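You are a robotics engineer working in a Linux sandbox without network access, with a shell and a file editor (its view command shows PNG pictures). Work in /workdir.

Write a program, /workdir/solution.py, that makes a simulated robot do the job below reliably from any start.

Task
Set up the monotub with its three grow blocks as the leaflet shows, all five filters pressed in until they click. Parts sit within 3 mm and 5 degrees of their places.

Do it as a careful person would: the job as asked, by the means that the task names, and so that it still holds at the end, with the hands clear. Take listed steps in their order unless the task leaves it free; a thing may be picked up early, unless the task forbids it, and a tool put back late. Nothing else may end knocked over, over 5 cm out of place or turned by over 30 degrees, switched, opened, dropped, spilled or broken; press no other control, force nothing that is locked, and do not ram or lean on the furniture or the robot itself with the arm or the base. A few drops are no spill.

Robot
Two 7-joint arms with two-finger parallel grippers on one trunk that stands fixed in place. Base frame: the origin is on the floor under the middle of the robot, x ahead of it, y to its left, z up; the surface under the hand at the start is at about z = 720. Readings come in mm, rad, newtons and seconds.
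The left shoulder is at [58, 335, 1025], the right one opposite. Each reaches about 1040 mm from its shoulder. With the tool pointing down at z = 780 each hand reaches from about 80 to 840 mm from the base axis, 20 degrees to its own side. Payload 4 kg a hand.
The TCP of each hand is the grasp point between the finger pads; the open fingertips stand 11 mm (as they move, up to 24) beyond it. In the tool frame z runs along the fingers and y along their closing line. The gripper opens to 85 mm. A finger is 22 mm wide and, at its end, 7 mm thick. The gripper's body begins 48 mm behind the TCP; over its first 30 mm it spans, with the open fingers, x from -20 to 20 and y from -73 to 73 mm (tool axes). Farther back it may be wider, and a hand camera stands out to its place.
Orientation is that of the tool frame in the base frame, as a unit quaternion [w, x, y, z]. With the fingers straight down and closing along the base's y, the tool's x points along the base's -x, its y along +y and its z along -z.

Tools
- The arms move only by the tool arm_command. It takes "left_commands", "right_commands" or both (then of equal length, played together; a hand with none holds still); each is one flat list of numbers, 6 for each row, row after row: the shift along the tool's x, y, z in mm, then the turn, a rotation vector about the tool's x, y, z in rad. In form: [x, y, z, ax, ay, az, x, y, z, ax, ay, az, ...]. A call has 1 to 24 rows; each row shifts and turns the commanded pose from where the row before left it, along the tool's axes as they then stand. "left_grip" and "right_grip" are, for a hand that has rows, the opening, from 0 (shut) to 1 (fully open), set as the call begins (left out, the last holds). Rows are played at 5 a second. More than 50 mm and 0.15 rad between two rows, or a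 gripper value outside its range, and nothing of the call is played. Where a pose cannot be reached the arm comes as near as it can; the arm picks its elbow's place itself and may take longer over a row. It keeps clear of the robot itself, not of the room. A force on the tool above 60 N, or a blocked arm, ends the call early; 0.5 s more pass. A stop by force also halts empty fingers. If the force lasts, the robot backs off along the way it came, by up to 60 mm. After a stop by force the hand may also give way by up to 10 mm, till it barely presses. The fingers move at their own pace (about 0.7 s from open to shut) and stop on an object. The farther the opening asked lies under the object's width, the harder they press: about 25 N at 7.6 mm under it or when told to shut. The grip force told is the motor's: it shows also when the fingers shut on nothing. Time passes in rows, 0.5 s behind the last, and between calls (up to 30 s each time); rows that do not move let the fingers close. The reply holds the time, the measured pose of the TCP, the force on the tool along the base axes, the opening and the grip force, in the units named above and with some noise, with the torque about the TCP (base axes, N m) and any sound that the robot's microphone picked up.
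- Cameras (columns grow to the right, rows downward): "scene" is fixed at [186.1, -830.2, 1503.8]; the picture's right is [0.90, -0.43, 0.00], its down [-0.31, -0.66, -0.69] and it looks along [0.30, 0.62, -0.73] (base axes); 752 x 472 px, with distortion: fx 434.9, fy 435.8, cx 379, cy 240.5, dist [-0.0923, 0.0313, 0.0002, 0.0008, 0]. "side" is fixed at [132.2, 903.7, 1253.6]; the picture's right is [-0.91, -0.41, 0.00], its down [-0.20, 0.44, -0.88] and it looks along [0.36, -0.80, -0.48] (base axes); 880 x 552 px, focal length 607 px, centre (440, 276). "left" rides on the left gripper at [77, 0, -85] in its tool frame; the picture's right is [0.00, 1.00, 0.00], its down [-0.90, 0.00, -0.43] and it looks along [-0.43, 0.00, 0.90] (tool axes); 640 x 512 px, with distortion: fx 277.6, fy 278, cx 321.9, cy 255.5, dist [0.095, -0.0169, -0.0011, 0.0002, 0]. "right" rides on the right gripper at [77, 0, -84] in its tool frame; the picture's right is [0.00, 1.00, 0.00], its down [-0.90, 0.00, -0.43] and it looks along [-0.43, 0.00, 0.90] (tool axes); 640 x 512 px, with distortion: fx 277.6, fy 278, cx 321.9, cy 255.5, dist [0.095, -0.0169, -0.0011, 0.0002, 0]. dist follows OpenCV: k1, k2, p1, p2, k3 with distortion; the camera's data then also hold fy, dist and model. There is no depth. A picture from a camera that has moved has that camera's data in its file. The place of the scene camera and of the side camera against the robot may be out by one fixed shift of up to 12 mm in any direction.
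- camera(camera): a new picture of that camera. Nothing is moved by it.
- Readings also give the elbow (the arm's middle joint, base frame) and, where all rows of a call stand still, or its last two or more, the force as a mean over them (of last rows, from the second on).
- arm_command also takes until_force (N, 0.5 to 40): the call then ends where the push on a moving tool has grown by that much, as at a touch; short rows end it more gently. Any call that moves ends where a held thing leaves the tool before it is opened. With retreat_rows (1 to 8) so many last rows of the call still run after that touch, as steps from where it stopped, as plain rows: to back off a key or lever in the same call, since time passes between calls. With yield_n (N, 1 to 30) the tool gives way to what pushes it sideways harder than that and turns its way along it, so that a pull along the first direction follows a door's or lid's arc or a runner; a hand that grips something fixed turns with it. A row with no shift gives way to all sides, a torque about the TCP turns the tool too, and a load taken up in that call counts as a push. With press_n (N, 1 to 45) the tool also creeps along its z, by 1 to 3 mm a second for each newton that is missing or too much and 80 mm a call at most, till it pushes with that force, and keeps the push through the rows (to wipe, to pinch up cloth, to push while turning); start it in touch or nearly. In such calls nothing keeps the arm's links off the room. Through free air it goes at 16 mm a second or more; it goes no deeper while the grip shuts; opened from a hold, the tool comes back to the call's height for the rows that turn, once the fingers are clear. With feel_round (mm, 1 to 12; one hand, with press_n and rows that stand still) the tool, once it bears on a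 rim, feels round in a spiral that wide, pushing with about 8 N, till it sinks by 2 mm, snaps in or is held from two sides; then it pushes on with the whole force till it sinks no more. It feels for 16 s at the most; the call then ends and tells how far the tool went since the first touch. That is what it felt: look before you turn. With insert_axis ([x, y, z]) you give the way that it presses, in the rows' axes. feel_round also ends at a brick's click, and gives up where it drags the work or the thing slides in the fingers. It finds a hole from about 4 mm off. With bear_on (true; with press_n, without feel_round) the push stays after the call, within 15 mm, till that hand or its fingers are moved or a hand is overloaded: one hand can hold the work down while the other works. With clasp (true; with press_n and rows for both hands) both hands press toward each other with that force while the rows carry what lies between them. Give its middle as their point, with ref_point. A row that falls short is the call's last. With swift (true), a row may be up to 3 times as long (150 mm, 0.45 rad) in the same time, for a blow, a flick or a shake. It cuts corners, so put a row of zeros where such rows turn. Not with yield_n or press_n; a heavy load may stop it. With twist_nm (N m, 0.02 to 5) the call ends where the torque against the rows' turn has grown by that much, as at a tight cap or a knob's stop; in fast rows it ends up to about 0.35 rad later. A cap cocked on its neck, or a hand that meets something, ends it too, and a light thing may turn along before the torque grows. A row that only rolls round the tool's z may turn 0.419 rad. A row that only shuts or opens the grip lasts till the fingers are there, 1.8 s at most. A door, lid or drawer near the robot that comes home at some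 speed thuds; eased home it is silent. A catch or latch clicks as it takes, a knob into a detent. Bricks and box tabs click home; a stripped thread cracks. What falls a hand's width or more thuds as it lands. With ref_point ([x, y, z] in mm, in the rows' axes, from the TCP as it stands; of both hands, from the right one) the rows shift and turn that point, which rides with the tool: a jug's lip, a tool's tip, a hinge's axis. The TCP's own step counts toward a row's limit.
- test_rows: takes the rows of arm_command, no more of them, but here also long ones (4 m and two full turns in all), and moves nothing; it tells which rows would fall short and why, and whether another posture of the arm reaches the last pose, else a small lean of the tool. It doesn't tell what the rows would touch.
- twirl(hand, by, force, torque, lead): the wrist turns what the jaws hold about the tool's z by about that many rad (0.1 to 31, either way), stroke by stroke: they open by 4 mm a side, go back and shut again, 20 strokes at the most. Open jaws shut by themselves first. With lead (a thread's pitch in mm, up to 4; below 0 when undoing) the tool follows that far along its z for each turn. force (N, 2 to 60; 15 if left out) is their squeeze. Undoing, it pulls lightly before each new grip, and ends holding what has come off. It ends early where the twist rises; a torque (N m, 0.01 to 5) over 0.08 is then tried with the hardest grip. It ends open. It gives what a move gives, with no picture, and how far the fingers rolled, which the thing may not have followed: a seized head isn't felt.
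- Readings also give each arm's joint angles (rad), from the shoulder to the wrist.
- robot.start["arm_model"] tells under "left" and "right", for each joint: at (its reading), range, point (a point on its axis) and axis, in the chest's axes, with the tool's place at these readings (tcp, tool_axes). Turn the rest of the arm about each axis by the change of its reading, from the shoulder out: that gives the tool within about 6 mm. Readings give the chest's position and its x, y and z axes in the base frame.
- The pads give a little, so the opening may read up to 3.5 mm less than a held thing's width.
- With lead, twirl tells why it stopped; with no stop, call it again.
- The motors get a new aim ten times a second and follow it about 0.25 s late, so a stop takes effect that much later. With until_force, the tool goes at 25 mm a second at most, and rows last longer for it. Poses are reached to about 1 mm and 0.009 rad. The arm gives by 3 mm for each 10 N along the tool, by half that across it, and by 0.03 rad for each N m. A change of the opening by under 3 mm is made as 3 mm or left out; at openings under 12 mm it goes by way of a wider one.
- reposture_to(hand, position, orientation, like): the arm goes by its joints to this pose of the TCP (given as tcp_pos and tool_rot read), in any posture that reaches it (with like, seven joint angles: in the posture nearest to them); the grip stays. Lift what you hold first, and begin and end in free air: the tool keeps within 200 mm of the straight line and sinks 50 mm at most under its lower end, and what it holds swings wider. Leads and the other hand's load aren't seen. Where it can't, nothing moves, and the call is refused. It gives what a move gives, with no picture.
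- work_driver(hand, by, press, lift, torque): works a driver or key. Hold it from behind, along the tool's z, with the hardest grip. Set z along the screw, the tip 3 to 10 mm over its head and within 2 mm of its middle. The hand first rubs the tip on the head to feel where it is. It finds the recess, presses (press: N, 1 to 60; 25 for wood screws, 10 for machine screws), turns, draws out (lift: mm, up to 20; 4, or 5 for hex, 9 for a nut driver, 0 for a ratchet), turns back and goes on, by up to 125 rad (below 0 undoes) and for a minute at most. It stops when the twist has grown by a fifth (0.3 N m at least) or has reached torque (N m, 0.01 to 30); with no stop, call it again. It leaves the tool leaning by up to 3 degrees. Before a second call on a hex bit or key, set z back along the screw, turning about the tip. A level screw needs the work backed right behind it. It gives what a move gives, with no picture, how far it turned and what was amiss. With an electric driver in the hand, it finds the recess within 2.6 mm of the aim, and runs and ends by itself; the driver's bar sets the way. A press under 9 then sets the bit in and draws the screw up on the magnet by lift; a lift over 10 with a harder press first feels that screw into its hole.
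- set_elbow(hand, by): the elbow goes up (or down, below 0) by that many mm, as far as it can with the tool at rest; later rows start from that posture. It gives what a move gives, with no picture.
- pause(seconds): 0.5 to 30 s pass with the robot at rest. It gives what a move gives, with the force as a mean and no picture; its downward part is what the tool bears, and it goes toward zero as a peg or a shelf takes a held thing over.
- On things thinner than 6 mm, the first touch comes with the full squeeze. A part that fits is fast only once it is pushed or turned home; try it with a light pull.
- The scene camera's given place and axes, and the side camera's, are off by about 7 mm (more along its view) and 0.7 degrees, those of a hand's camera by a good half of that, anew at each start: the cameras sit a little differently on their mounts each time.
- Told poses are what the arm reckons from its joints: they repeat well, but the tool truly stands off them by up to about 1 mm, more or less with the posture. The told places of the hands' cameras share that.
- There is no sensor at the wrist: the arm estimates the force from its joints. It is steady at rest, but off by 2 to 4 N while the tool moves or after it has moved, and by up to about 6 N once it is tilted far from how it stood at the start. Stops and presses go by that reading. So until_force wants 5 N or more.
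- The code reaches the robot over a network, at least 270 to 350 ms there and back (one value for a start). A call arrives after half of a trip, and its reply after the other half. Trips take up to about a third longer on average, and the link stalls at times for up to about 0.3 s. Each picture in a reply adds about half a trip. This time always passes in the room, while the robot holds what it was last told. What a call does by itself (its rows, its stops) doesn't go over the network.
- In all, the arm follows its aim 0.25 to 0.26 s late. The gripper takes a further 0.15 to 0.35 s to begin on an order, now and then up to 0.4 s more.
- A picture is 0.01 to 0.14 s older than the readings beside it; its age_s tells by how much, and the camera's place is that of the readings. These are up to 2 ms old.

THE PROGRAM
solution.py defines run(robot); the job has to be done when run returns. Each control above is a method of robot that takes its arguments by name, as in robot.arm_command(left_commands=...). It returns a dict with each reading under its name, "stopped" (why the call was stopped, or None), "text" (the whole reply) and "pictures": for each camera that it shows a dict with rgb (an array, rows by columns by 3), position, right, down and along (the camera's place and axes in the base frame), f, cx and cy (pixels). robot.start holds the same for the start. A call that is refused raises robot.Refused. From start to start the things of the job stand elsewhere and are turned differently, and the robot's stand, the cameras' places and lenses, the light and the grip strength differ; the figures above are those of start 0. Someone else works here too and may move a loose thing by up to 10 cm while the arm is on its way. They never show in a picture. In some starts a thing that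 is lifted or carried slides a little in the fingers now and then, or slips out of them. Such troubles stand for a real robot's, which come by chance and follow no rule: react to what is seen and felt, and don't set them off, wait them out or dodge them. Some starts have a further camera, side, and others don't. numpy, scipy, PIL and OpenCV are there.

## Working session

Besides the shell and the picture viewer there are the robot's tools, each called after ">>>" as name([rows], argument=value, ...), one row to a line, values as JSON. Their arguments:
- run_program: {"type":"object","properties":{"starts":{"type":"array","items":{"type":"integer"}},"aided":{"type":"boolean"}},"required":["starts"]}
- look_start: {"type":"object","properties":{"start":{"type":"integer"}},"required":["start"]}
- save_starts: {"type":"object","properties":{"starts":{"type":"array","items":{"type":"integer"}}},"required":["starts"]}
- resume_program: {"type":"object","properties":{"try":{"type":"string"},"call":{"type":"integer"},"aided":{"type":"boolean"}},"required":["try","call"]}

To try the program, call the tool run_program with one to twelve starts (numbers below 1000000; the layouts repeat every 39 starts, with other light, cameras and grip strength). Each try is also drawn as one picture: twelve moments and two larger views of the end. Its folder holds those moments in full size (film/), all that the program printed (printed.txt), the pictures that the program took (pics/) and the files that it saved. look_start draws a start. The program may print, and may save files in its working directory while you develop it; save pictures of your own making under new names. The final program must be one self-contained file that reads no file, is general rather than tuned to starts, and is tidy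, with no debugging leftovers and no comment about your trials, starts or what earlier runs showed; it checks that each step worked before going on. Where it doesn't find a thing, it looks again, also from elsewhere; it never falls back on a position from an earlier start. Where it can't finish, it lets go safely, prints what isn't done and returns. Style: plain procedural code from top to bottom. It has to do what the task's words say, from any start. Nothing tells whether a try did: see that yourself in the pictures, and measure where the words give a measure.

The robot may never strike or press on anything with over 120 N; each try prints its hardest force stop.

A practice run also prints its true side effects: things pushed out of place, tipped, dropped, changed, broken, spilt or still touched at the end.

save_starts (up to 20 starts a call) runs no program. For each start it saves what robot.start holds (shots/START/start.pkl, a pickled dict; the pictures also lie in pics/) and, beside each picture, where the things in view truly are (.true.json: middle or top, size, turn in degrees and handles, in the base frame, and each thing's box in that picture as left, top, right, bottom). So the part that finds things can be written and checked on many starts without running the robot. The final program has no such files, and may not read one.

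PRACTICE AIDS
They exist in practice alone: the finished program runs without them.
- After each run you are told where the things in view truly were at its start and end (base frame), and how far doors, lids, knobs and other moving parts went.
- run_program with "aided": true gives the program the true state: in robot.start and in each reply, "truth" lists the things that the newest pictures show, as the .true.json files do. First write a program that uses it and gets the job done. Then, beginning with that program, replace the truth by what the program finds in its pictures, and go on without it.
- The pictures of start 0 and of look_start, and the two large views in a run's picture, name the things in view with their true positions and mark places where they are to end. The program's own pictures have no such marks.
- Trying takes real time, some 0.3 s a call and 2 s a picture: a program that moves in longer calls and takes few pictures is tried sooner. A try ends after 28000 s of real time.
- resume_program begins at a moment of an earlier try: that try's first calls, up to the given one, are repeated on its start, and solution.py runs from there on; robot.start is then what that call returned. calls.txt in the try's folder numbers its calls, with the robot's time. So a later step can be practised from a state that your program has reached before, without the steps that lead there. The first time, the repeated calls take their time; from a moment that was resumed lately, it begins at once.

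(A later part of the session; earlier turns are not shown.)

```bash
cd /workdir; cat src/a_base.py src/b_shapes.py
```

```text
"""Sets up the monotub with two arms, guided by the two hand cameras.

The parts are found by their colours and measured by fitting models of their edges to the pictures.
For each step of the leaflet a grip is planned, the part is taken, measured in the fingers, brought
to its seat and checked there. After a setback the table is looked over again and the step retried.

Lengths are in mm and angles in degrees. A pose is a 4 x 4 matrix, in the base frame unless said
otherwise. Each part has its own frame in the middle of its underside, with z up as it sits in the
finished kit.
"""
from functools import lru_cache
from itertools import islice, product
from types import SimpleNamespace as Record

import cv2
import numpy as np
from numpy.linalg import inv, norm
from scipy.spatial import ConvexHull
from scipy.spatial.transform import Rotation

TABLE = 720.0
HANDS = ('left', 'right')
OTHER = {'left': 'right', 'right': 'left'}
SIDE = {'left': 1, 'right': -1}
SHOULDER = {hand: np.array([58.0, 335.0 * SIDE[hand], 1025.0]) for hand in HANDS}
UPPER_ARM, FOREARM, WRIST_TO_TCP = 421.0, 314.0, 309.0
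NEAREST, FARTHEST = 256.0, 726.0    # shoulder to wrist
OPEN = 85.0
UP = np.array([0.0, 0.0, 1.0])

BOT = Record()    # the robot and its latest readings
KIT = Record()    # what is known of the things on the table


class Setback(Exception):
    """A step did not go as it should."""


def expect(condition, otherwise):
    if not condition:
        note('SETBACK', otherwise)  #D
        raise Setback(otherwise)


# ---------------------------------------------------------------- poses

def at(x=0.0, y=0.0, z=0.0):
    pose = np.eye(4)
    pose[:3, 3] = x, y, z
    return pose


def turn(vector):
    pose = np.eye(4)
    pose[:3, :3] = cv2.Rodrigues(np.radians(np.array(vector, float)))[0]
    return pose


def rx(angle):
    return turn([angle, 0, 0])


def ry(angle):
    return turn([0, angle, 0])


def rz(angle):
    return turn([0, 0, angle])


def about(point, rotation):
    return at(*point) @ rotation @ at(*-np.array(point))


def shifted(pose, shift):
    return at(*shift) @ pose


def raised(pose, height):
    return at(z=height) @ pose


def carry(pose, points):
    return np.asarray(points, float) @ pose[:3, :3].T + pose[:3, 3]


def unit(vectors):
    return vectors / np.maximum(norm(vectors, axis=-1, keepdims=True), 1e-9)


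def angle_of(cosine):
    return np.degrees(np.arccos(np.clip(cosine, -1, 1)))


def apart(a, b):
    """The distance and the angle between two poses."""
    return norm(a[:3, 3] - b[:3, 3]), angle_of((np.trace(a[:3, :3].T @ b[:3, :3]) - 1) / 2)


def heading(vector):
    return np.degrees(np.arctan2(vector[1], vector[0]))


def tilt_of(pose):
    return angle_of(pose[2, 2])


def halfway(a, b):
    """The mean of two poses that differ by a shift and a turn about their z."""
    change = inv(a) @ b
    return a @ at(*change[:3, 3] / 2) @ rz(heading(change[:3, 0]) / 2)


def pointing(yaw, pitch=0.0, roll=0.0):
    """The tool pointing down. At yaw 0 its camera is on the robot's side; pitch raises the camera."""
    return rz(yaw) @ ry(pitch) @ rx(roll) @ ry(180)


def way_out(tool, slant=0.0):
    """A way up that runs along the finger pads: the steepest one, or one at a slant to that."""
    return turn(slant * tool[:3, 1])[:3, :3] @ unit(UP - tool[:3, 1] * tool[2, 1])


# ---------------------------------------------------------------- moving the arms

def wrist_of(pose):
    return pose[:3, 3] - WRIST_TO_TCP * pose[:3, 2]


def elbow_of(hand, pose):
    """Where the elbow is with the tool at a pose, if it is as high as it can be."""
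    line = wrist_of(pose) - SHOULDER[hand]
    along = min((UPPER_ARM ** 2 - FOREARM ** 2 + line @ line) / (2 * norm(line)), UPPER_ARM)
    upward = unit(UP - unit(line) * unit(line)[2])
    return SHOULDER[hand] + along * unit(line) + np.sqrt(UPPER_ARM ** 2 - along ** 2) * upward


def tool_angles(hand, pose, twist=0.0):
    """Yaw, pitch and roll of the tool, the yaw counted through the range of the last joint."""
    level = (pose @ ry(180))[:3, :3]
    middle = heading(wrist_of(pose) - SHOULDER[hand]) + SIDE[hand] * (180 - twist)
    yaw = middle + (heading(level[:, 0]) - middle + 180) % 360 - 180
    return np.array([yaw, -np.degrees(np.arcsin(level[2, 0])), heading(level[2, :0:-1])])


def within_reach(hand, pose):
    """The pose, drawn in level toward the shoulder if the arm is too short for it."""
    line = wrist_of(pose) - SHOULDER[hand]
    excess = norm(line[:2]) - np.sqrt(max((FARTHEST + 6) ** 2 - line[2] ** 2, 1))
    return at(*(-max(excess, 0) * unit(line[:2]))) @ pose


def path_through(hand, poses, step):
    """Poses a step apart that lead from where the hand is through the given ones."""
    path = [BOT.tool[hand]]
    twist = np.degrees(BOT.reply[hand + '_joint angles'][6])
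    place, angles = path[0][:3, 3], tool_angles(hand, path[0], twist)
    for pose in poses:
        shift, swing = pose[:3, 3] - place, tool_angles(hand, pose) - angles
        if apart(pose, path[-1])[1] < 10 and abs(swing[0]) > 180:
            swing[0] -= 360 * np.sign(swing[0])
        count = int(max(norm(shift) / step, np.abs(swing).sum() / 8)) + 1
        path += [within_reach(hand, at(*(place + share * shift)) @ pointing(*(angles + share * swing)))
                 for share in np.arange(1, count + 1) / count]
        place, angles = pose[:3, 3], angles + swing
    return path


def rows_along(path):
    steps = [inv(a) @ b for a, b in zip(path, path[1:])]
    return [[*step[:3, 3], *Rotation.from_matrix(step[:3, :3]).as_rotvec()] for step in steps]


def keep(reply):
    BOT.reply = reply
    BOT.heard += str(reply.get('heard') or '')
    for hand in HANDS:
        w, x, y, z = reply[hand + '_tool_rot']
        BOT.tool[hand] = at(*reply[hand + '_tcp_pos'])
        BOT.tool[hand][:3, :3] = Rotation.from_quat([x, y, z, w]).as_matrix()


def width_of(hand):
    return BOT.reply[hand + '_grip_width']


def force_on(hand):
    return np.array(BOT.reply[hand + '_contact_force'])


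def send(rows, rest, opening=None, **options):
    """Sends rows for each hand named, and then some that stand still. Tells whether they ran to their end."""
    count = max(len(some) for some in rows.values()) + rest
    if opening is not None:
        options.update({hand + '_grip': float(np.clip(opening / OPEN, 0, 1)) for hand in rows})
    for first in range(0, count, 24):
        for hand, some in rows.items():
            some = (some + [[0.0] * 6] * count)[first:min(first + 24, count)]
            options[hand + '_commands'] = [float(value) for row in some for value in row]
        try:
            keep(BOT.robot.arm_command(**options))
        except BOT.robot.Refused as refusal:
            raise Setback(f'a move was refused: {refusal}')
        if BOT.reply['stopped']:
            note('stopped', BOT.reply['stopped'][:90], {h: (show(BOT.tool[h]), force_on(h)) for h in rows})  #D
            return False
    return True


def move(ways, step=40.0, rest=1, **options):
    """Moves each hand named in ways through its poses. Tells whether the move ran to its end."""
    return send({hand: rows_along(path_through(hand, poses, step)) for hand, poses in ways.items()}, rest, **options)


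def nudge(shifts):
    """Shifts the aim of each hand named in shifts, also where it bears on something."""
    send({hand: [[*(shift @ BOT.tool[hand][:3, :3]), 0, 0, 0]] for hand, shift in shifts.items()}, 1)


def set_grip(hand, opening):
    """Opens or shuts a hand where it is. Returns the opening that it comes to."""
    send({hand: []}, 3, opening)
    return width_of(hand)


def viewpoint(place, yaw, pitch):
    """The tool pose that puts the hand's camera at a place."""
    return at(*place) @ pointing(yaw, pitch) @ at(-77, 0, 85)


# ---------------------------------------------------------------- shapes
# An outline is a set of points with their outward normals. An edge is a set of samples, each a
# point, a tangent and the normals of the two faces that meet there; it shows in a picture where
# just one of the two faces the camera. A solid is convex and given by its bounding planes.

TOP, UNDER, OUTER, INNER, NONE = (0, 1), (0, -1), (1, 0), (-1, 0), (0, 0)    # (outward, up)


def spokes(count, phase=0.0):
    angle = (np.arange(count) + phase) * 2 * np.pi / count
    return np.c_[np.cos(angle), np.sin(angle)]


def spread(half, spacing):
    count = max(int(2 * half / spacing), 1)
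    return ((np.arange(count) + 0.5) / count * 2 - 1) * half


def circle(count=40):
    return np.zeros((count, 2)), spokes(count)


def sides(normals, distances, halves, spacing):
    pairs = [(normal * distance + normal[::-1] * [-along, along], normal)
             for normal, distance, half in zip(normals, distances, halves) for along in spread(half, spacing)]
    return np.array(pairs).swapaxes(0, 1)


def rectangle(x, y, corner, spacing):
    return sides(spokes(4), [x, y] * 2, [y - corner, x - corner] * 2, spacing)


def loop(outline, grow, z, face, other=NONE):
    """The edge that runs along an outline, grown outward, at height z."""
    points, normals = outline
    outward = np.c_[normals, np.zeros(len(points))]
    return np.stack([np.c_[points + grow * normals, np.full(len(points), z)], np.cross(UP, outward),
                     outward * face[0] + UP * face[1], outward * other[0] + UP * other[1]], axis=1)


def flanks(radius, low, high, count=40, corner=(0, 0)):
    """The upright edges of a cylinder, a regular prism or a box with round corners."""
    samples = []
    for before, between, after in zip(spokes(count), spokes(count, 0.5), spokes(count, 1)):
        for z in spread((high - low) / 2, 3 + (high - low) / 12) + (high + low) / 2:
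            samples.append([[*(np.sign(between) * corner + radius * between), z], UP, [*before, 0], [*after, 0]])
    return np.array(samples, float)


def profile(outline, corners):
    """The outer edges of a body whose section runs through corners (outward, up), bottom first."""
    way = unit(np.diff(np.array(corners, float), axis=0))
    faces = way[:, ::-1] * [1, -1]
    return [loop(outline, *corners[k], faces[k - 1], faces[k]) for k in range(1, len(way))
            if faces[k - 1] @ way[k] < 0]


def moved_edges(pose, edges):
    edges = edges @ pose[:3, :3].T
    edges[:, 0] += pose[:3, 3]
    return edges


def moved_solids(pose, solids):
    return np.asarray(solids) @ inv(pose)


def prism(corners, low, high):
    """An upright solid on a convex polygon whose corners run anticlockwise."""
    corners = np.array(corners, float)
    normals = unit(np.roll(corners, -1, axis=0) - corners)[:, ::-1] * [1, -1]
    walls = np.c_[normals, np.zeros(len(corners)), -(normals * corners).sum(axis=1)]
    return np.resize(np.r_[walls, [[0, 0, 1, -high], [0, 0, -1, low]]], (14, 4))


def box(x, y, low, high, middle=(0, 0)):
    return prism(np.array([(x, y), (-x, y), (-x, -y), (x, -y)]) + middle, low, high)


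def drum(radius, low, high, middle=(0, 0), count=12):
    return prism(spokes(count, 0.5) * radius / np.cos(np.pi / count) + middle, low, high)


def distances(points, solids):
    """How far each point lies outside the nearest of the solids; below 0 inside one."""
    return (solids[..., :3] @ points.T + solids[..., 3:]).max(axis=1).min(axis=0, initial=1e3)


def shadows(solids):
    """The solids together with all that lies under them."""
    return np.where(solids[..., 2:3] < -0.1, (0, 0, 0, -1e3), solids)


def screened(points, eye, solids):
    """Which points the solids hide from the eye."""
    at_point = solids[..., :3] @ points.T + solids[..., 3:] + 1.3
    change = (solids[..., :3] @ eye + solids[..., 3] + 1.3)[..., None] - at_point
    share = -at_point / np.where(change == 0, 1e-9, change)
    enters = np.where(change < 0, share, 0).max(axis=1, initial=0)
    leaves = np.where(change >= 0, share, 1).min(axis=1, initial=1)
    return (enters < leaves).any(axis=0)


# ---------------------------------------------------------------- the gripper

def fingertip(opening):
    """How far the fingertips stand beyond the TCP."""
    return 11 + 0.93 * (np.sqrt(57.15 ** 2 - (37.6 - (OPEN - opening) / 2) ** 2) - 43.04)


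def gripper_solids(opening):
    """Fingers, links, palm and body in the tool frame; the camera's housing comes last."""
    y, tip, knuckle = opening / 2, fingertip(opening), -84 + 0.28 * (OPEN - opening)
    finger = [(y, tip), (y, tip - 40), (y + 13, tip - 40), (y + 13, tip - 8), (y + 7, tip)]
    links = [(y, tip - 37), (min(y, 6), -80), (69, -95), (69 + y / 10, knuckle), (y + 32, tip - 45), (y + 14, tip - 37)]
    inner = [(y, tip - 40), (min(y, 6), -80), (22, -90), (y + 13, tip - 47)]
    half = moved_solids(rz(90) @ rx(90), [prism(finger, -11, 11), prism(links, -14, 14), prism(inner, -20, 20)])
    return np.r_[half, moved_solids(rz(180), half),
                 [box(22, 40, -100, -56), drum(44, -WRIST_TO_TCP, -78), box(9, 18, -125, -84, (-45, 0)),
                  box(48, 30, -125, -72, (50, 0))]]


@lru_cache
def gripper_skin(opening):
    """Points all over the surface of the gripper, in the tool frame; they thin out toward the wrist."""
    solids = gripper_solids(opening)
    points = np.mgrid[-58:104:5, -80:81:5, -130:30:5].reshape(3, -1).T.astype(float)
    points = points[np.abs(distances(points, solids) - 1.5) < 3.5]
    for _ in range(3):
        depths = solids[..., :3] @ points.T + solids[..., 3:]
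        nearest = depths.max(axis=1).argmin(axis=0)
        depths = depths[nearest, :, np.arange(len(points))]
        points -= solids[nearest, depths.argmax(axis=1), :3] * depths.max(axis=1)[:, None]
    return np.concatenate([points] + [loop(circle(20), 46, z, TOP)[:, 0] for z in range(-340, -130, 12)])


# The bright strips on the sides of the two open finger pads, in the tool frame.
PAD_STRIPS = np.concatenate([moved_edges(at(11, y, -9) @ ry(90), loop(rectangle(17.24, 2.55, 1, 1.5), 0, 0, TOP))
                             for y in (-46.66, 46.66)])


# ---------------------------------------------------------------- the parts
# Besides its edges and solids a kind of part has patches: the colour, the heights and the plan of
# what a picture shows of it. Its likenesses are the turns that leave it as it is, and its period is
# the least of them about its z. A fit that bears out a greater share of its edges than sure is trusted.

VENTS = [at(0, y, 92) @ rz(yaw) @ at(158, 0, -18.5) for yaw in (0, 180) for y in (-45, 45)]
POCKETS = (0, 82.5, -82.5)
GAUGE_HOLE, NOZZLE_HOLE, FAN_HOLE = (-88, 42), (-88, -50), (85, 0)


def slab(x, y, middle=(0, 0)):
    return lambda points: (np.abs(points - middle) - (x, y)).max(axis=-1)


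def disc(radius, middle=(0, 0)):
    return lambda points: norm(points - middle, axis=-1) - radius


def band(plan, half):
    return lambda points: np.abs(plan(points)) - half


def union(*plans):
    return lambda points: np.min([plan(points) for plan in plans], axis=0)


def kind_of(name, period, edges, solids, patches, sure=0.62, likenesses=None):
    edges = np.concatenate(edges)
    return Record(name=name, period=period, edges=edges, solids=np.array(solids), patches=patches, sure=sure,
                  likenesses=likenesses or [rz(yaw) for yaw in range(0, 360, period or 15)],
                  radius=norm(edges[:, 0, :2], axis=1).max(), middle=UP * edges[:, 0, 2].max() / 2)


def tub_kind():
    rim = rectangle(145, 100, 12, 8)
    edges = [loop(rim, 0, 129.1, TOP), loop(rim, -2.7, 129, TOP)]
    solids = [box(145, 100, 0, 4)]
    for side in (-1, 1):
        solids += [box(1.5, 100, 0, 130, (143.5 * side, 0)), box(145, 1.5, 0, 130, (0, 98.5 * side))]
    for vent in VENTS:
        axis = vent @ at(-158, 0, 18.5) @ ry(90)
        grommet = [loop(circle(), 18.8, 154, TOP, OUTER), loop(circle(), 18.8, 145.2, UNDER, OUTER),
                   flanks(18.6, 147, 153), loop(circle(), 11.7, 154, TOP, INNER),
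                   loop(circle(), 13.1, 142, UNDER, INNER)]
        edges += [moved_edges(axis, edge) for edge in grommet]
        solids.append(moved_solids(axis, drum(19, 145, 154)))
    grommets = union(*[slab(6, 14, (x, y)) for x in (-148, 148) for y in (-45, 45)])
    patches = [('line', [130], band(slab(144, 99), 3.5)), ('dark', [92], grommets), ('grey', [6, 124], slab(145, 100))]
    return kind_of('tub', 180, edges, solids, patches, 0.48)


def grid_kind():
    edges = profile(rectangle(138.1, 93.1, 3, 7), [(-9, 1.1), (0, 1.1), (0, 5), (-1.2, 7.2), (-9, 7.2)])
    for x in POCKETS:
        edges += [moved_edges(at(x), loop(rectangle(34.5, 72.1, 6, 12), grow, 19.1, TOP)) for grow in (0, -2.2)]
    for x in (-41.4, 41.4):
        edges += [moved_edges(at(x), loop(rectangle(3, 25, 2, 5), 0, 38.5, TOP, OUTER))]
    return kind_of('drain grid', 180, edges,
                   [box(137, 92, 0, 8)] + [box(3, 25, 7, 40, (x, 0)) for x in (-41.4, 41.4)],
                   [('dark', [7], slab(137, 92))], 0.53)


def block_kind():
    arc = [(4 * x, 4 * z) for x, z in spokes(20, 0.5)[:5]]
    corners = [(-9, 0)] + [(x, 4 - z) for x, z in arc[::-1]] + [(x, 55.5 + z) for x, z in arc] + [(-9, 59.5)]
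    edges = profile(rectangle(23.5, 61, 1, 6), corners) + [flanks(4, 7, 53, 20, (23.5, 61))]
    return kind_of('grow block', 180, edges, [box(27.5, 65, 0, 59.5)], [('cream', [8, 52], slab(27.5, 65))], 0.72)


def lid_kind():
    edges = profile(rectangle(151, 106, 6, 9), [(-9, 0), (0, 0), (0, 14.1), (-9, 14.1)])
    for hole, outer, inner, bore in ((GAUGE_HOLE, 25, 20.9, 20.4), (NOZZLE_HOLE, 16, 11.3, 11)):
        collar = [loop(circle(), outer, 18.8, TOP), loop(circle(), inner, 18.8, TOP, INNER),
                  loop(circle(), bore, 9.9, UNDER, INNER)]
        edges += [moved_edges(at(*hole), edge) for edge in collar]
    fence = [loop(rectangle(28.6, 28.6, 3, 6), grow, 21.8, TOP, face) for grow, face in ((0, OUTER), (-2, INNER))]
    fence += [loop(circle(), 21.8, 14.1, TOP, INNER), loop(circle(), 21.8, 9.9, UNDER, INNER)]
    edges += [moved_edges(at(*FAN_HOLE), edge) for edge in fence]
    edges.append(loop(rectangle(7.1, 40, 3, 7), 0, 38.5, TOP, OUTER))
    solids = [box(151, 106, 0, 10), box(7, 40, 10, 40)]
    solids += [moved_solids(at(*FAN_HOLE) @ rz(yaw), box(1, 28.6, 10, 22, (27.6, 0))) for yaw in (0, 90, 180, 270)]
    return kind_of('lid', 360, edges, solids, [('blue', [14], slab(151, 106))], 0.55)


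def vent_kind():
    head = sides(spokes(8), [18.5] * 8, [6.7] * 8, 3.3)
    edges = profile(head, [(-9, -3.85), (0, -3.85), (0, 14.3), (-9, 14.3)]) + [flanks(20, -3, 13, 8)]
    edges += profile(circle(32), [(0, -15), (9.3, -15), (11.1, -13.2), (11.1, 0)])
    edges += [flanks(11.1, -13, -5), loop(circle(32), 14.5, 14.5, TOP)]
    axis = at(z=18.5) @ ry(90)
    return kind_of('vent filter', 360, [moved_edges(axis, edge) for edge in edges],
                   moved_solids(axis, [drum(18.5, -3.85, 14.3, count=8), drum(10.8, -14.5, 0)]),
                   [('orange', [13, 24], union(slab(9, 18.5, (5.2, 0)), slab(9, 10, (-6, 0))))],
                   likenesses=[about(axis[:3, 3], rx(roll)) for roll in range(0, 360, 45)])


def nozzle_kind():
    edges = profile(circle(32), [(0, 0), (8.8, 0), (10.3, 1.5), (10.3, 13.4), (14.8, 13.4), (14.8, 28.9), (12.8, 30.9),
                                 (6, 30.9), (6, 44), (0, 44)])
    edges += [flanks(10.3, 3, 12), flanks(14.8, 14, 28), flanks(6, 32, 43), loop(circle(20), 4, 44, TOP)]
    return kind_of('mist nozzle', 0, edges, [drum(10.3, 1, 14), drum(14.8, 13.4, 29), drum(6, 29, 44)],
                   [('green', [15, 27], disc(15))])


def gauge_kind():
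    edges = profile(circle(), [(0, 0), (18, 0), (19.5, 1.5), (19.5, 12.3), (25, 12.3), (25, 24), (23, 26), (0, 26)])
    edges += [flanks(19.5, 3, 11), flanks(25, 13, 23), loop(circle(), 19.9, 25.6, TOP)]
    return kind_of('humidity gauge', 0, edges, [drum(19.5, 1, 13), drum(25, 12.3, 25)],
                   [('white', [25], band(disc(22.5), 3)), ('grey', [14, 24], disc(25))])


def fan_kind():
    edges = profile(rectangle(25, 25, 4, 4), [(-9, 0), (0, 0), (0, 24), (-9, 24)])
    edges += [flanks(3, 2, 22, 20, (22, 22)), loop(circle(), 21.8, 24, TOP), loop(circle(24), 8.5, 15.7, TOP, OUTER)]
    walls = [moved_solids(rz(yaw), box(1.5, 25, 12, 24, (23.5, 0))) for yaw in (0, 90, 180, 270)]
    return kind_of('fan', 90, edges, [box(25, 25, 0, 12)] + walls,
                   [('dark', [4, 22], slab(25, 25)), ('white', [16], disc(8.5))], 0.54)


def cap_kind():
    edges = profile(circle(), [(0, 0), (19.3, 0), (20.3, 1), (20.3, 5), (24.9, 5), (24.9, 17), (24, 18), (0, 18)])
    edges += [flanks(24.9, 6, 16), loop(circle(), 19.9, 18.8, TOP)]
    return kind_of('fan filter', 0, edges, [drum(20.3, 0, 6), drum(24.9, 5, 17.5)],
                   [('yellow', [17], band(disc(22.5), 3)), ('white', [18], disc(20))])


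TUB, GRID, BLOCK, LID, VENT = tub_kind(), grid_kind(), block_kind(), lid_kind(), vent_kind()
NOZZLE, GAUGE, FAN, CAP = nozzle_kind(), gauge_kind(), fan_kind(), cap_kind()
PARTS = [TUB, LID, GRID] + [BLOCK] * 3 + [VENT] * 4 + [NOZZLE, GAUGE, FAN, CAP]
```

```bash
cd /workdir; cat src/c_vision.py
```

```text
# ---------------------------------------------------------------- pictures

MOUNT = np.array([[0, -0.9028, -0.43, 76.85], [1, 0, 0, 0], [0, -0.43, 0.9028, -84.8], [0, 0, 0, 1]])
WOOD = np.array([140.0, 99.0, 80.0])    # the table's colour, which sets the white balance


def arm_solids(hand):
    """The gripper and the forearm of an arm as it stands."""
    tool, elbow = BOT.tool[hand], np.array(BOT.reply[hand + '_elbow'])
    along = unit(wrist_of(tool) - elbow)
    forearm = at(*elbow) @ rz(heading(along)) @ ry(angle_of(along[2]))
    return np.r_[moved_solids(tool, gripper_solids(width_of(hand))),
                 moved_solids(forearm, [drum(55, -50, FOREARM + 50)])]


def view_of(hand, picture):
    """A hand camera's picture with the pose of the tool and what of the robot may be in the way."""
    axes = np.array([picture['right'], picture['down'], picture['along']]).T
    BOT.tool[hand][:3, :3] = Rotation.from_matrix(axes @ MOUNT[:3, :3].T).as_matrix()
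    image = cv2.GaussianBlur(picture['rgb'].astype(np.float32), (0, 0), 0.6)
    some = image[::4, ::4].reshape(-1, 3) + 2
    red, green = np.log(some[:, :2] / some[:, 2:]).T
    wood = (red > 0.3) & (red < 0.85) & (green > 0.15 * red) & (green < 0.55 * red) & (some[:, 0] > 70)
    if wood.mean() > 0.04:
        BOT.gain[hand] = WOOD / np.median(some[wood], axis=0)
    lens = np.array([[picture['f'], 0, picture['cx']], [0, picture['fy'], picture['cy']], [0, 0, 1]])
    own = moved_solids(BOT.tool[hand], gripper_solids(width_of(hand) - 1)[:-1])
    return Record(hand=hand, tool=BOT.tool[hand].copy(), lens=lens, dist=np.array(picture['dist'], float),
                  image=image * np.float32(BOT.gain[hand]), robot=np.r_[own, arm_solids(OTHER[hand])], masks={})


def look(hand):
    return view_of(hand, BOT.robot.camera(camera=hand)['pictures'][hand])


def camera_of(view):
    return view.tool @ BOT.mount[view.hand]


def project(view, points):
    """The pixels of points; far outside the picture for those that are not before the camera."""
    local = carry(inv(camera_of(view)), points)
    x, y = np.moveaxis(np.clip(local[..., :2] / np.maximum(local[..., 2:], 1e-3), -1.3, 1.3), -1, 0)
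    k1, k2, p1, p2, k3 = view.dist
    r = x * x + y * y
    gain = 1 + r * (k1 + r * (k2 + r * k3))
    bent = np.stack([x * gain + 2 * p1 * x * y + p2 * (r + 2 * x * x),
                     y * gain + 2 * p2 * x * y + p1 * (r + 2 * y * y)], axis=-1)
    return bent * view.lens.diagonal()[:2] + view.lens[:2, 2]


def sample(image, pixels, method=cv2.INTER_LINEAR):
    return cv2.remap(image, pixels.astype(np.float32), None, method)


def masks_of(view):
    """Where the picture has each of the kit's colours, thin lines, and a view clear of the robot."""
    if not view.masks:
        r, g, b = np.moveaxis(view.image + 2, -1, 0)
        red, green = np.log(r / b), np.log(g / b)
        grey = (np.abs(red - 0.05) < 0.3) & (np.abs(green) < 0.25)
        bright = np.log(g)
        slope = np.hypot(cv2.Sobel(bright, -1, 1, 0), cv2.Sobel(bright, -1, 0, 1))
        masks = {'blue': red < -0.35, 'green': g > 1.2 * np.maximum(r, b), 'grey': grey,
                 'orange': (red > 0.88) & (green < 0.6 * red) & (r > 60),
                 'yellow': (green > 0.4) & (green > 0.7 * red) & (r > g),
                 'dark': (g < 85) & (np.abs(red) < 0.28), 'white': grey & (g > 150),
                 'cream': (green > 0.58 * red - 0.05) & (red > -0.08) & (g > 125 - 200 * np.clip(red, 0, 0.3)),
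                 'line': np.clip(slope / 0.5, 0, 1)}
        view.masks = {name: mask.astype(np.float32) for name, mask in masks.items()}
        height, width = g.shape
        pixels = np.mgrid[3.5:height:8, 3.5:width:8][::-1].reshape(2, -1).T
        rays = cv2.undistortPoints(pixels[:, None].copy(), view.lens, view.dist)[:, 0]
        camera = camera_of(view)
        hidden = screened(carry(camera, np.c_[rays, np.ones(len(rays))] * 700), camera[:3, 3], view.robot)
        clear = cv2.erode(np.float32(~hidden).reshape(-1, (width + 4) // 8), np.ones((3, 3)))
        view.masks['clear'] = cv2.resize(clear, (width, height))
    return view.masks


# ---------------------------------------------------------------- fitting edges

def edge_offsets(view, pixels, across, reach):
    """For each pixel how far across its edge the picture's own edge lies, and how strong that is."""
    steps = np.arange(-reach - 1, reach + 1.01, 0.5)
    lines = pixels[:, None] + steps[:, None] * across[:, None]
    along = across[:, None, ::-1] * [1, -1]
    colours = sum(sample(view.image, lines + k * along, cv2.INTER_CUBIC) for k in (-1, 0, 1)) / 3
    slope = norm(colours[:, 2:] - colours[:, :-2], axis=2)
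    before, here, after = slope[:, :-2], slope[:, 1:-1], slope[:, 2:]
    peaks = (here > before) * (here >= after) * np.sqrt(here) * np.exp(-(steps[2:-2] / reach) ** 2)
    best = np.arange(len(peaks)), peaks.argmax(axis=1)
    bend = np.minimum(before[best] - 2 * here[best] + after[best], -1e-6)
    found = peaks[best] > 0
    return (steps[2:-2][best[1]] + (before[best] - after[best]) / bend / 4) * found, here[best] * found


def showing(view, edges, solids):
    """Which samples of the edges the view shows."""
    eye = camera_of(view)[:3, 3]
    sight = eye - edges[:, 0]
    pixels = project(view, edges[:, 0])
    shown = ((edges[:, 2] * sight).sum(axis=1) > 0) != ((edges[:, 3] * sight).sum(axis=1) > 0)
    shown &= ((pixels > 5) & (pixels < np.array(view.image.shape[1::-1]) - 6)).all(axis=1)
    shown[shown] = ~screened(edges[shown, 0], eye, solids)
    return shown


def compare(view, edges, reach):
    """Sets edges against the picture: offsets (pixels), their weights, and how they change per mm."""
    points, tangents = edges[:, 0], edges[:, 1]
    pixels = project(view, points)
    across = unit(project(view, points + 0.1 * tangents) - pixels)[:, ::-1] * [1, -1]
    aside = unit(np.cross(tangents, camera_of(view)[:3, 3] - points))
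    slopes = aside * ((project(view, points + 0.1 * aside) - pixels) * across).sum(axis=1, keepdims=True) * 10
    offsets, strengths = edge_offsets(view, pixels, across, reach)
    return offsets, np.clip(strengths / 12, 0, 1) ** 2 / (1 + (offsets / (0.3 * reach)) ** 2), slopes


def levers(points, slopes, pose):
    """How the offsets change with a shift and a turn of the pose along its own axes."""
    turns = np.radians(np.cross(points - pose[:3, 3], slopes))
    return np.c_[slopes @ pose[:3, :3], turns @ pose[:3, :3]]


def nudged(pose, change):
    return pose @ at(*change[:3]) @ turn(change[3:])


def leeway(frame, pose, play):
    """The stiffness that holds a pose whose play is given along and about the axes of a frame."""
    axes = np.kron(np.eye(2), frame[:3, :3].T @ pose[:3, :3])
    return axes.T @ np.diag(1 / np.square(play)) @ axes


def seen_edges(view, kind, pose, others):
    """The edges of a part at a pose that a view shows, with the solids of other things about."""
    edges = moved_edges(pose, kind.edges)
    own = moved_solids(pose, kind.solids[5:] if kind is TUB else kind.solids)
    return edges[showing(view, edges, np.r_[view.robot, own, others])]


def fit(kind, pose, views, others, stiffness, reaches=(7, 5, 4, 3, 2.5, 2, 2, 1.5)):
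    """Moves a pose till the part's edges lie on those of the pictures.

    Returns the pose, the share of its visible edges that the pictures bear out, and their number.
    """
    middle = at(*kind.middle)
    frame, change = pose @ middle, np.zeros(6)
    for turn_no, reach in enumerate(reaches):
        if turn_no % 3 == 0:
            pose = nudged(frame, change) @ inv(middle)
            shown = [(view, moved_edges(inv(pose @ middle), seen_edges(view, kind, pose, others))) for view in views]
        here, normal, pull, borne = nudged(frame, change), stiffness.copy(), -stiffness @ change, [[]]
        for view, edges in shown:
            if len(edges):
                edges = moved_edges(here, edges)
                offsets, weights, slopes = compare(view, edges, reach)
                lever = levers(edges[:, 0], slopes, here)
                normal += lever.T @ (lever * weights[:, None])
                pull += lever.T @ (weights * offsets)
                borne.append(weights * (1 + (offsets / (0.3 * reach)) ** 2) * (np.abs(offsets) < 0.9))
        change += np.linalg.solve(normal, pull)
    borne = np.concatenate(borne)
    return Record(pose=nudged(frame, change) @ inv(middle), share=borne.sum() / (len(borne) + 4), count=len(borne))


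# ---------------------------------------------------------------- searching by colour

def candidates(kind, views, middle, half, level, count):
    """The poses, upright on a level and near a place, where the views best show a part's colours."""
    cell = 4.0 if kind.radius > 100 else 2.0
    size = int(kind.radius / cell) + 6
    xs, ys = (np.arange(-h - size * cell, h + size * cell, cell) + m for m, h in zip(middle, half))
    plan = np.stack(np.meshgrid(xs, ys, indexing='ij'), axis=-1)
    maps = []
    for colour, heights, _ in kind.patches:
        total = seen = 0
        for view in views:
            masks = masks_of(view)
            pixels = [project(view, np.dstack([plan, np.full(plan.shape[:2], level + z)])) for z in heights]
            clear = np.min([sample(masks['clear'], some) for some in pixels], axis=0)
            total = total + clear * (2 * np.min([sample(masks[colour], some) for some in pixels], axis=0) - 1)
            seen = seen + clear
        maps.append(total / np.maximum(seen + 0.3, 1))
    stencil = np.mgrid[-size:size + 1, -size:size + 1].transpose(1, 2, 0) * cell
    yaws = np.arange(0, max(kind.period, 1), 4 if kind.radius > 100 else 6 if kind.radius > 50 else 15)
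    scores = np.zeros((len(yaws), len(xs) - 2 * size, len(ys) - 2 * size), np.float32)
    for score, yaw in zip(scores, yaws):
        for evidence, (_, _, shape) in zip(maps, kind.patches):
            depth = shape(stencil @ rz(yaw)[:2, :2])
            inside, around = depth < -0.5, (depth > 1) & (depth < 4 * cell)
            inside = inside * np.where(depth > -4 * cell, 1, 0.2)
            weights = np.float32(inside / inside.sum() - around / around.sum())
            score += cv2.filter2D(evidence, -1, weights)[size:-size, size:-size] / (2 * len(maps))
    plan, found = plan[size:-size, size:-size], []
    while len(found) < count and scores.max() > 0.08:
        k, i, j = np.unravel_index(scores.argmax(), scores.shape)
        found.append((at(*plan[i, j], level) @ rz(yaws[k]), scores[k, i, j]))
        scores[:, norm(plan - plan[i, j], axis=-1) < 20 + kind.radius / 5] = 0
    return found


def filling(clouds, view, mask):
    """How well each cloud of points fills a mask: its points lie within, and what is round it does not."""
    pixels, ways = project(view, clouds), spokes(12)
    rim = np.take_along_axis(pixels, (pixels @ ways.T).argmax(axis=1)[..., None], axis=1)
    within = sample(mask, pixels).mean(axis=1) + sample(mask, rim - 3 * ways).mean(axis=1)
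    return within / 2 - sample(mask, rim + 4 * ways).mean(axis=1) / 2


def tumbles(kind, views, place):
    """For each side that a part may have fallen on, level or aslant, the pose near a place in which
    it best fills its colours in the views, with a score. A swarm of poses closes in on its best."""
    random, count, masks = np.random.default_rng(KIT.tours), 300, []
    points = random.choice(kind.edges[:, 0], 100) - kind.middle
    for view in views:
        mask = np.max([masks_of(view)[colour] for colour, _, _ in kind.patches], axis=0)
        mask = cv2.morphologyEx(mask, cv2.MORPH_CLOSE, np.ones((7, 7)))
        masks.append(cv2.GaussianBlur(np.where(view.masks['clear'] > 0.5, mask, 0.5), (0, 0), 2))
    for slant, side in product((0, 0.25), (ry(0), ry(90), ry(180), ry(270), rx(90), rx(270))):
        turns = Rotation.from_matrix([(rz(yaw) @ side)[:3, :3] for yaw in random.uniform(0, 360, count)])
        places = np.tile(place, (count, 1))
        for scale in np.geomspace(1, 0.05, 12):
            turns = Rotation.from_rotvec(random.normal(size=(count, 3)) * (slant, slant, 0.4) * scale) * turns
            places = places + random.normal(size=(count, 3)) * (8 + kind.radius / 5) * scale
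            clouds = points @ turns.as_matrix().swapaxes(1, 2) + places[:, None]
            lift = np.maximum(TABLE - clouds[..., 2].min(axis=1), 0)[:, None] * UP
            scores = np.mean([filling(clouds + lift[:, None], *pair) for pair in zip(views, masks)], axis=0)
            best = np.resize(np.argsort(-scores)[:30], count)
            turns, places = turns[best], (places + lift)[best]
        yield at(*places[0]) @ turn(turns[0].as_rotvec(degrees=True)) @ at(*-kind.middle), scores.max()


def speckles(pose, views, others):
    """The pattern on the top of a block in the view that faces it best, or None if none shows it."""
    face = carry(pose, np.mgrid[-20:21:2, -58:59:2, 59.5:60].reshape(3, -1).T)
    best, pattern = 0.25, None
    for view in views:
        eye, pixels = camera_of(view)[:3, 3], project(view, face[None])
        shown = sample(masks_of(view)['clear'], pixels)[0] * ~screened(face, eye, others)
        facing = unit(eye - face.mean(axis=0)) @ pose[:3, 2] * shown.mean() ** 3
        if facing > best:
            light = np.log(sample(view.image, pixels).sum(axis=2) + 10).reshape(21, -1)
            spots = cv2.GaussianBlur(light, (0, 0), 1) - cv2.GaussianBlur(light, (0, 0), 5)
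            best, pattern = facing, unit(spots.ravel())
    return pattern


# ---------------------------------------------------------------- calibrating the hand cameras

def find_pads(view):
    """Shifts a camera on its mount till the strips of the open fingers are where it shows them."""
    points = PAD_STRIPS[:, 0]
    inward = np.cross([1, 0, 0], PAD_STRIPS[:, 1]) * 1.3
    shifts = np.mgrid[-15:16:1.5, -15:16:1.5, -15:16:1.5].reshape(3, -1).T
    light = np.log(view.image[..., 1] + 10)
    inside, outside = (sample(light, project(view, carry(view.tool, points + side * inward - shifts[:, None])))
                       for side in (1, -1))
    BOT.mount[view.hand] = at(*shifts[np.clip(inside - outside, -0.2, 0.4).sum(axis=1).argmax()]) @ MOUNT


def calibrate(views, things, reaches):
    """Fits both camera mounts, and the things on the table, to the views and the fingers in them."""
    size, level = 12 + 6 * len(things), np.array([0, 1, 5])
    for reach in reaches:
        normal, pull = np.diag(np.resize([0.05] * 3 + [3.0] * 3, size)), np.zeros(size)
        for view in views:
            mount = 6 * HANDS.index(view.hand) + np.arange(6)
            sets = [(moved_edges(view.tool, PAD_STRIPS), None)]
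            sets += [(seen_edges(view, thing.kind, thing.pose, solids_of(things, thing)), k)
                     for k, thing in enumerate(things)]
            for edges, k in sets:
                if len(edges):
                    offsets, weights, slopes = compare(view, edges, reach)
                    lever = np.zeros((len(edges), size))
                    lever[:, mount] = -levers(edges[:, 0], slopes, camera_of(view))
                    if k is not None:
                        lever[:, 12 + 6 * k + level] = levers(edges[:, 0], slopes, things[k].pose)[:, level]
                    normal += lever.T @ (lever * weights[:, None])
                    pull += lever.T @ (weights * offsets)
        changes = np.linalg.solve(normal, pull).reshape(-1, 6)
        for hand, change in zip(HANDS, changes):
            BOT.mount[hand] = nudged(BOT.mount[hand], change)
        for thing, change in zip(things, changes[2:]):
            thing.pose = nudged(thing.pose, change)


def solids_of(things, *but):
    return np.concatenate([np.zeros((0, 14, 4))] + [moved_solids(thing.pose, thing.kind.solids) for thing in things
                                                    if not any(thing is other for other in but)])
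```

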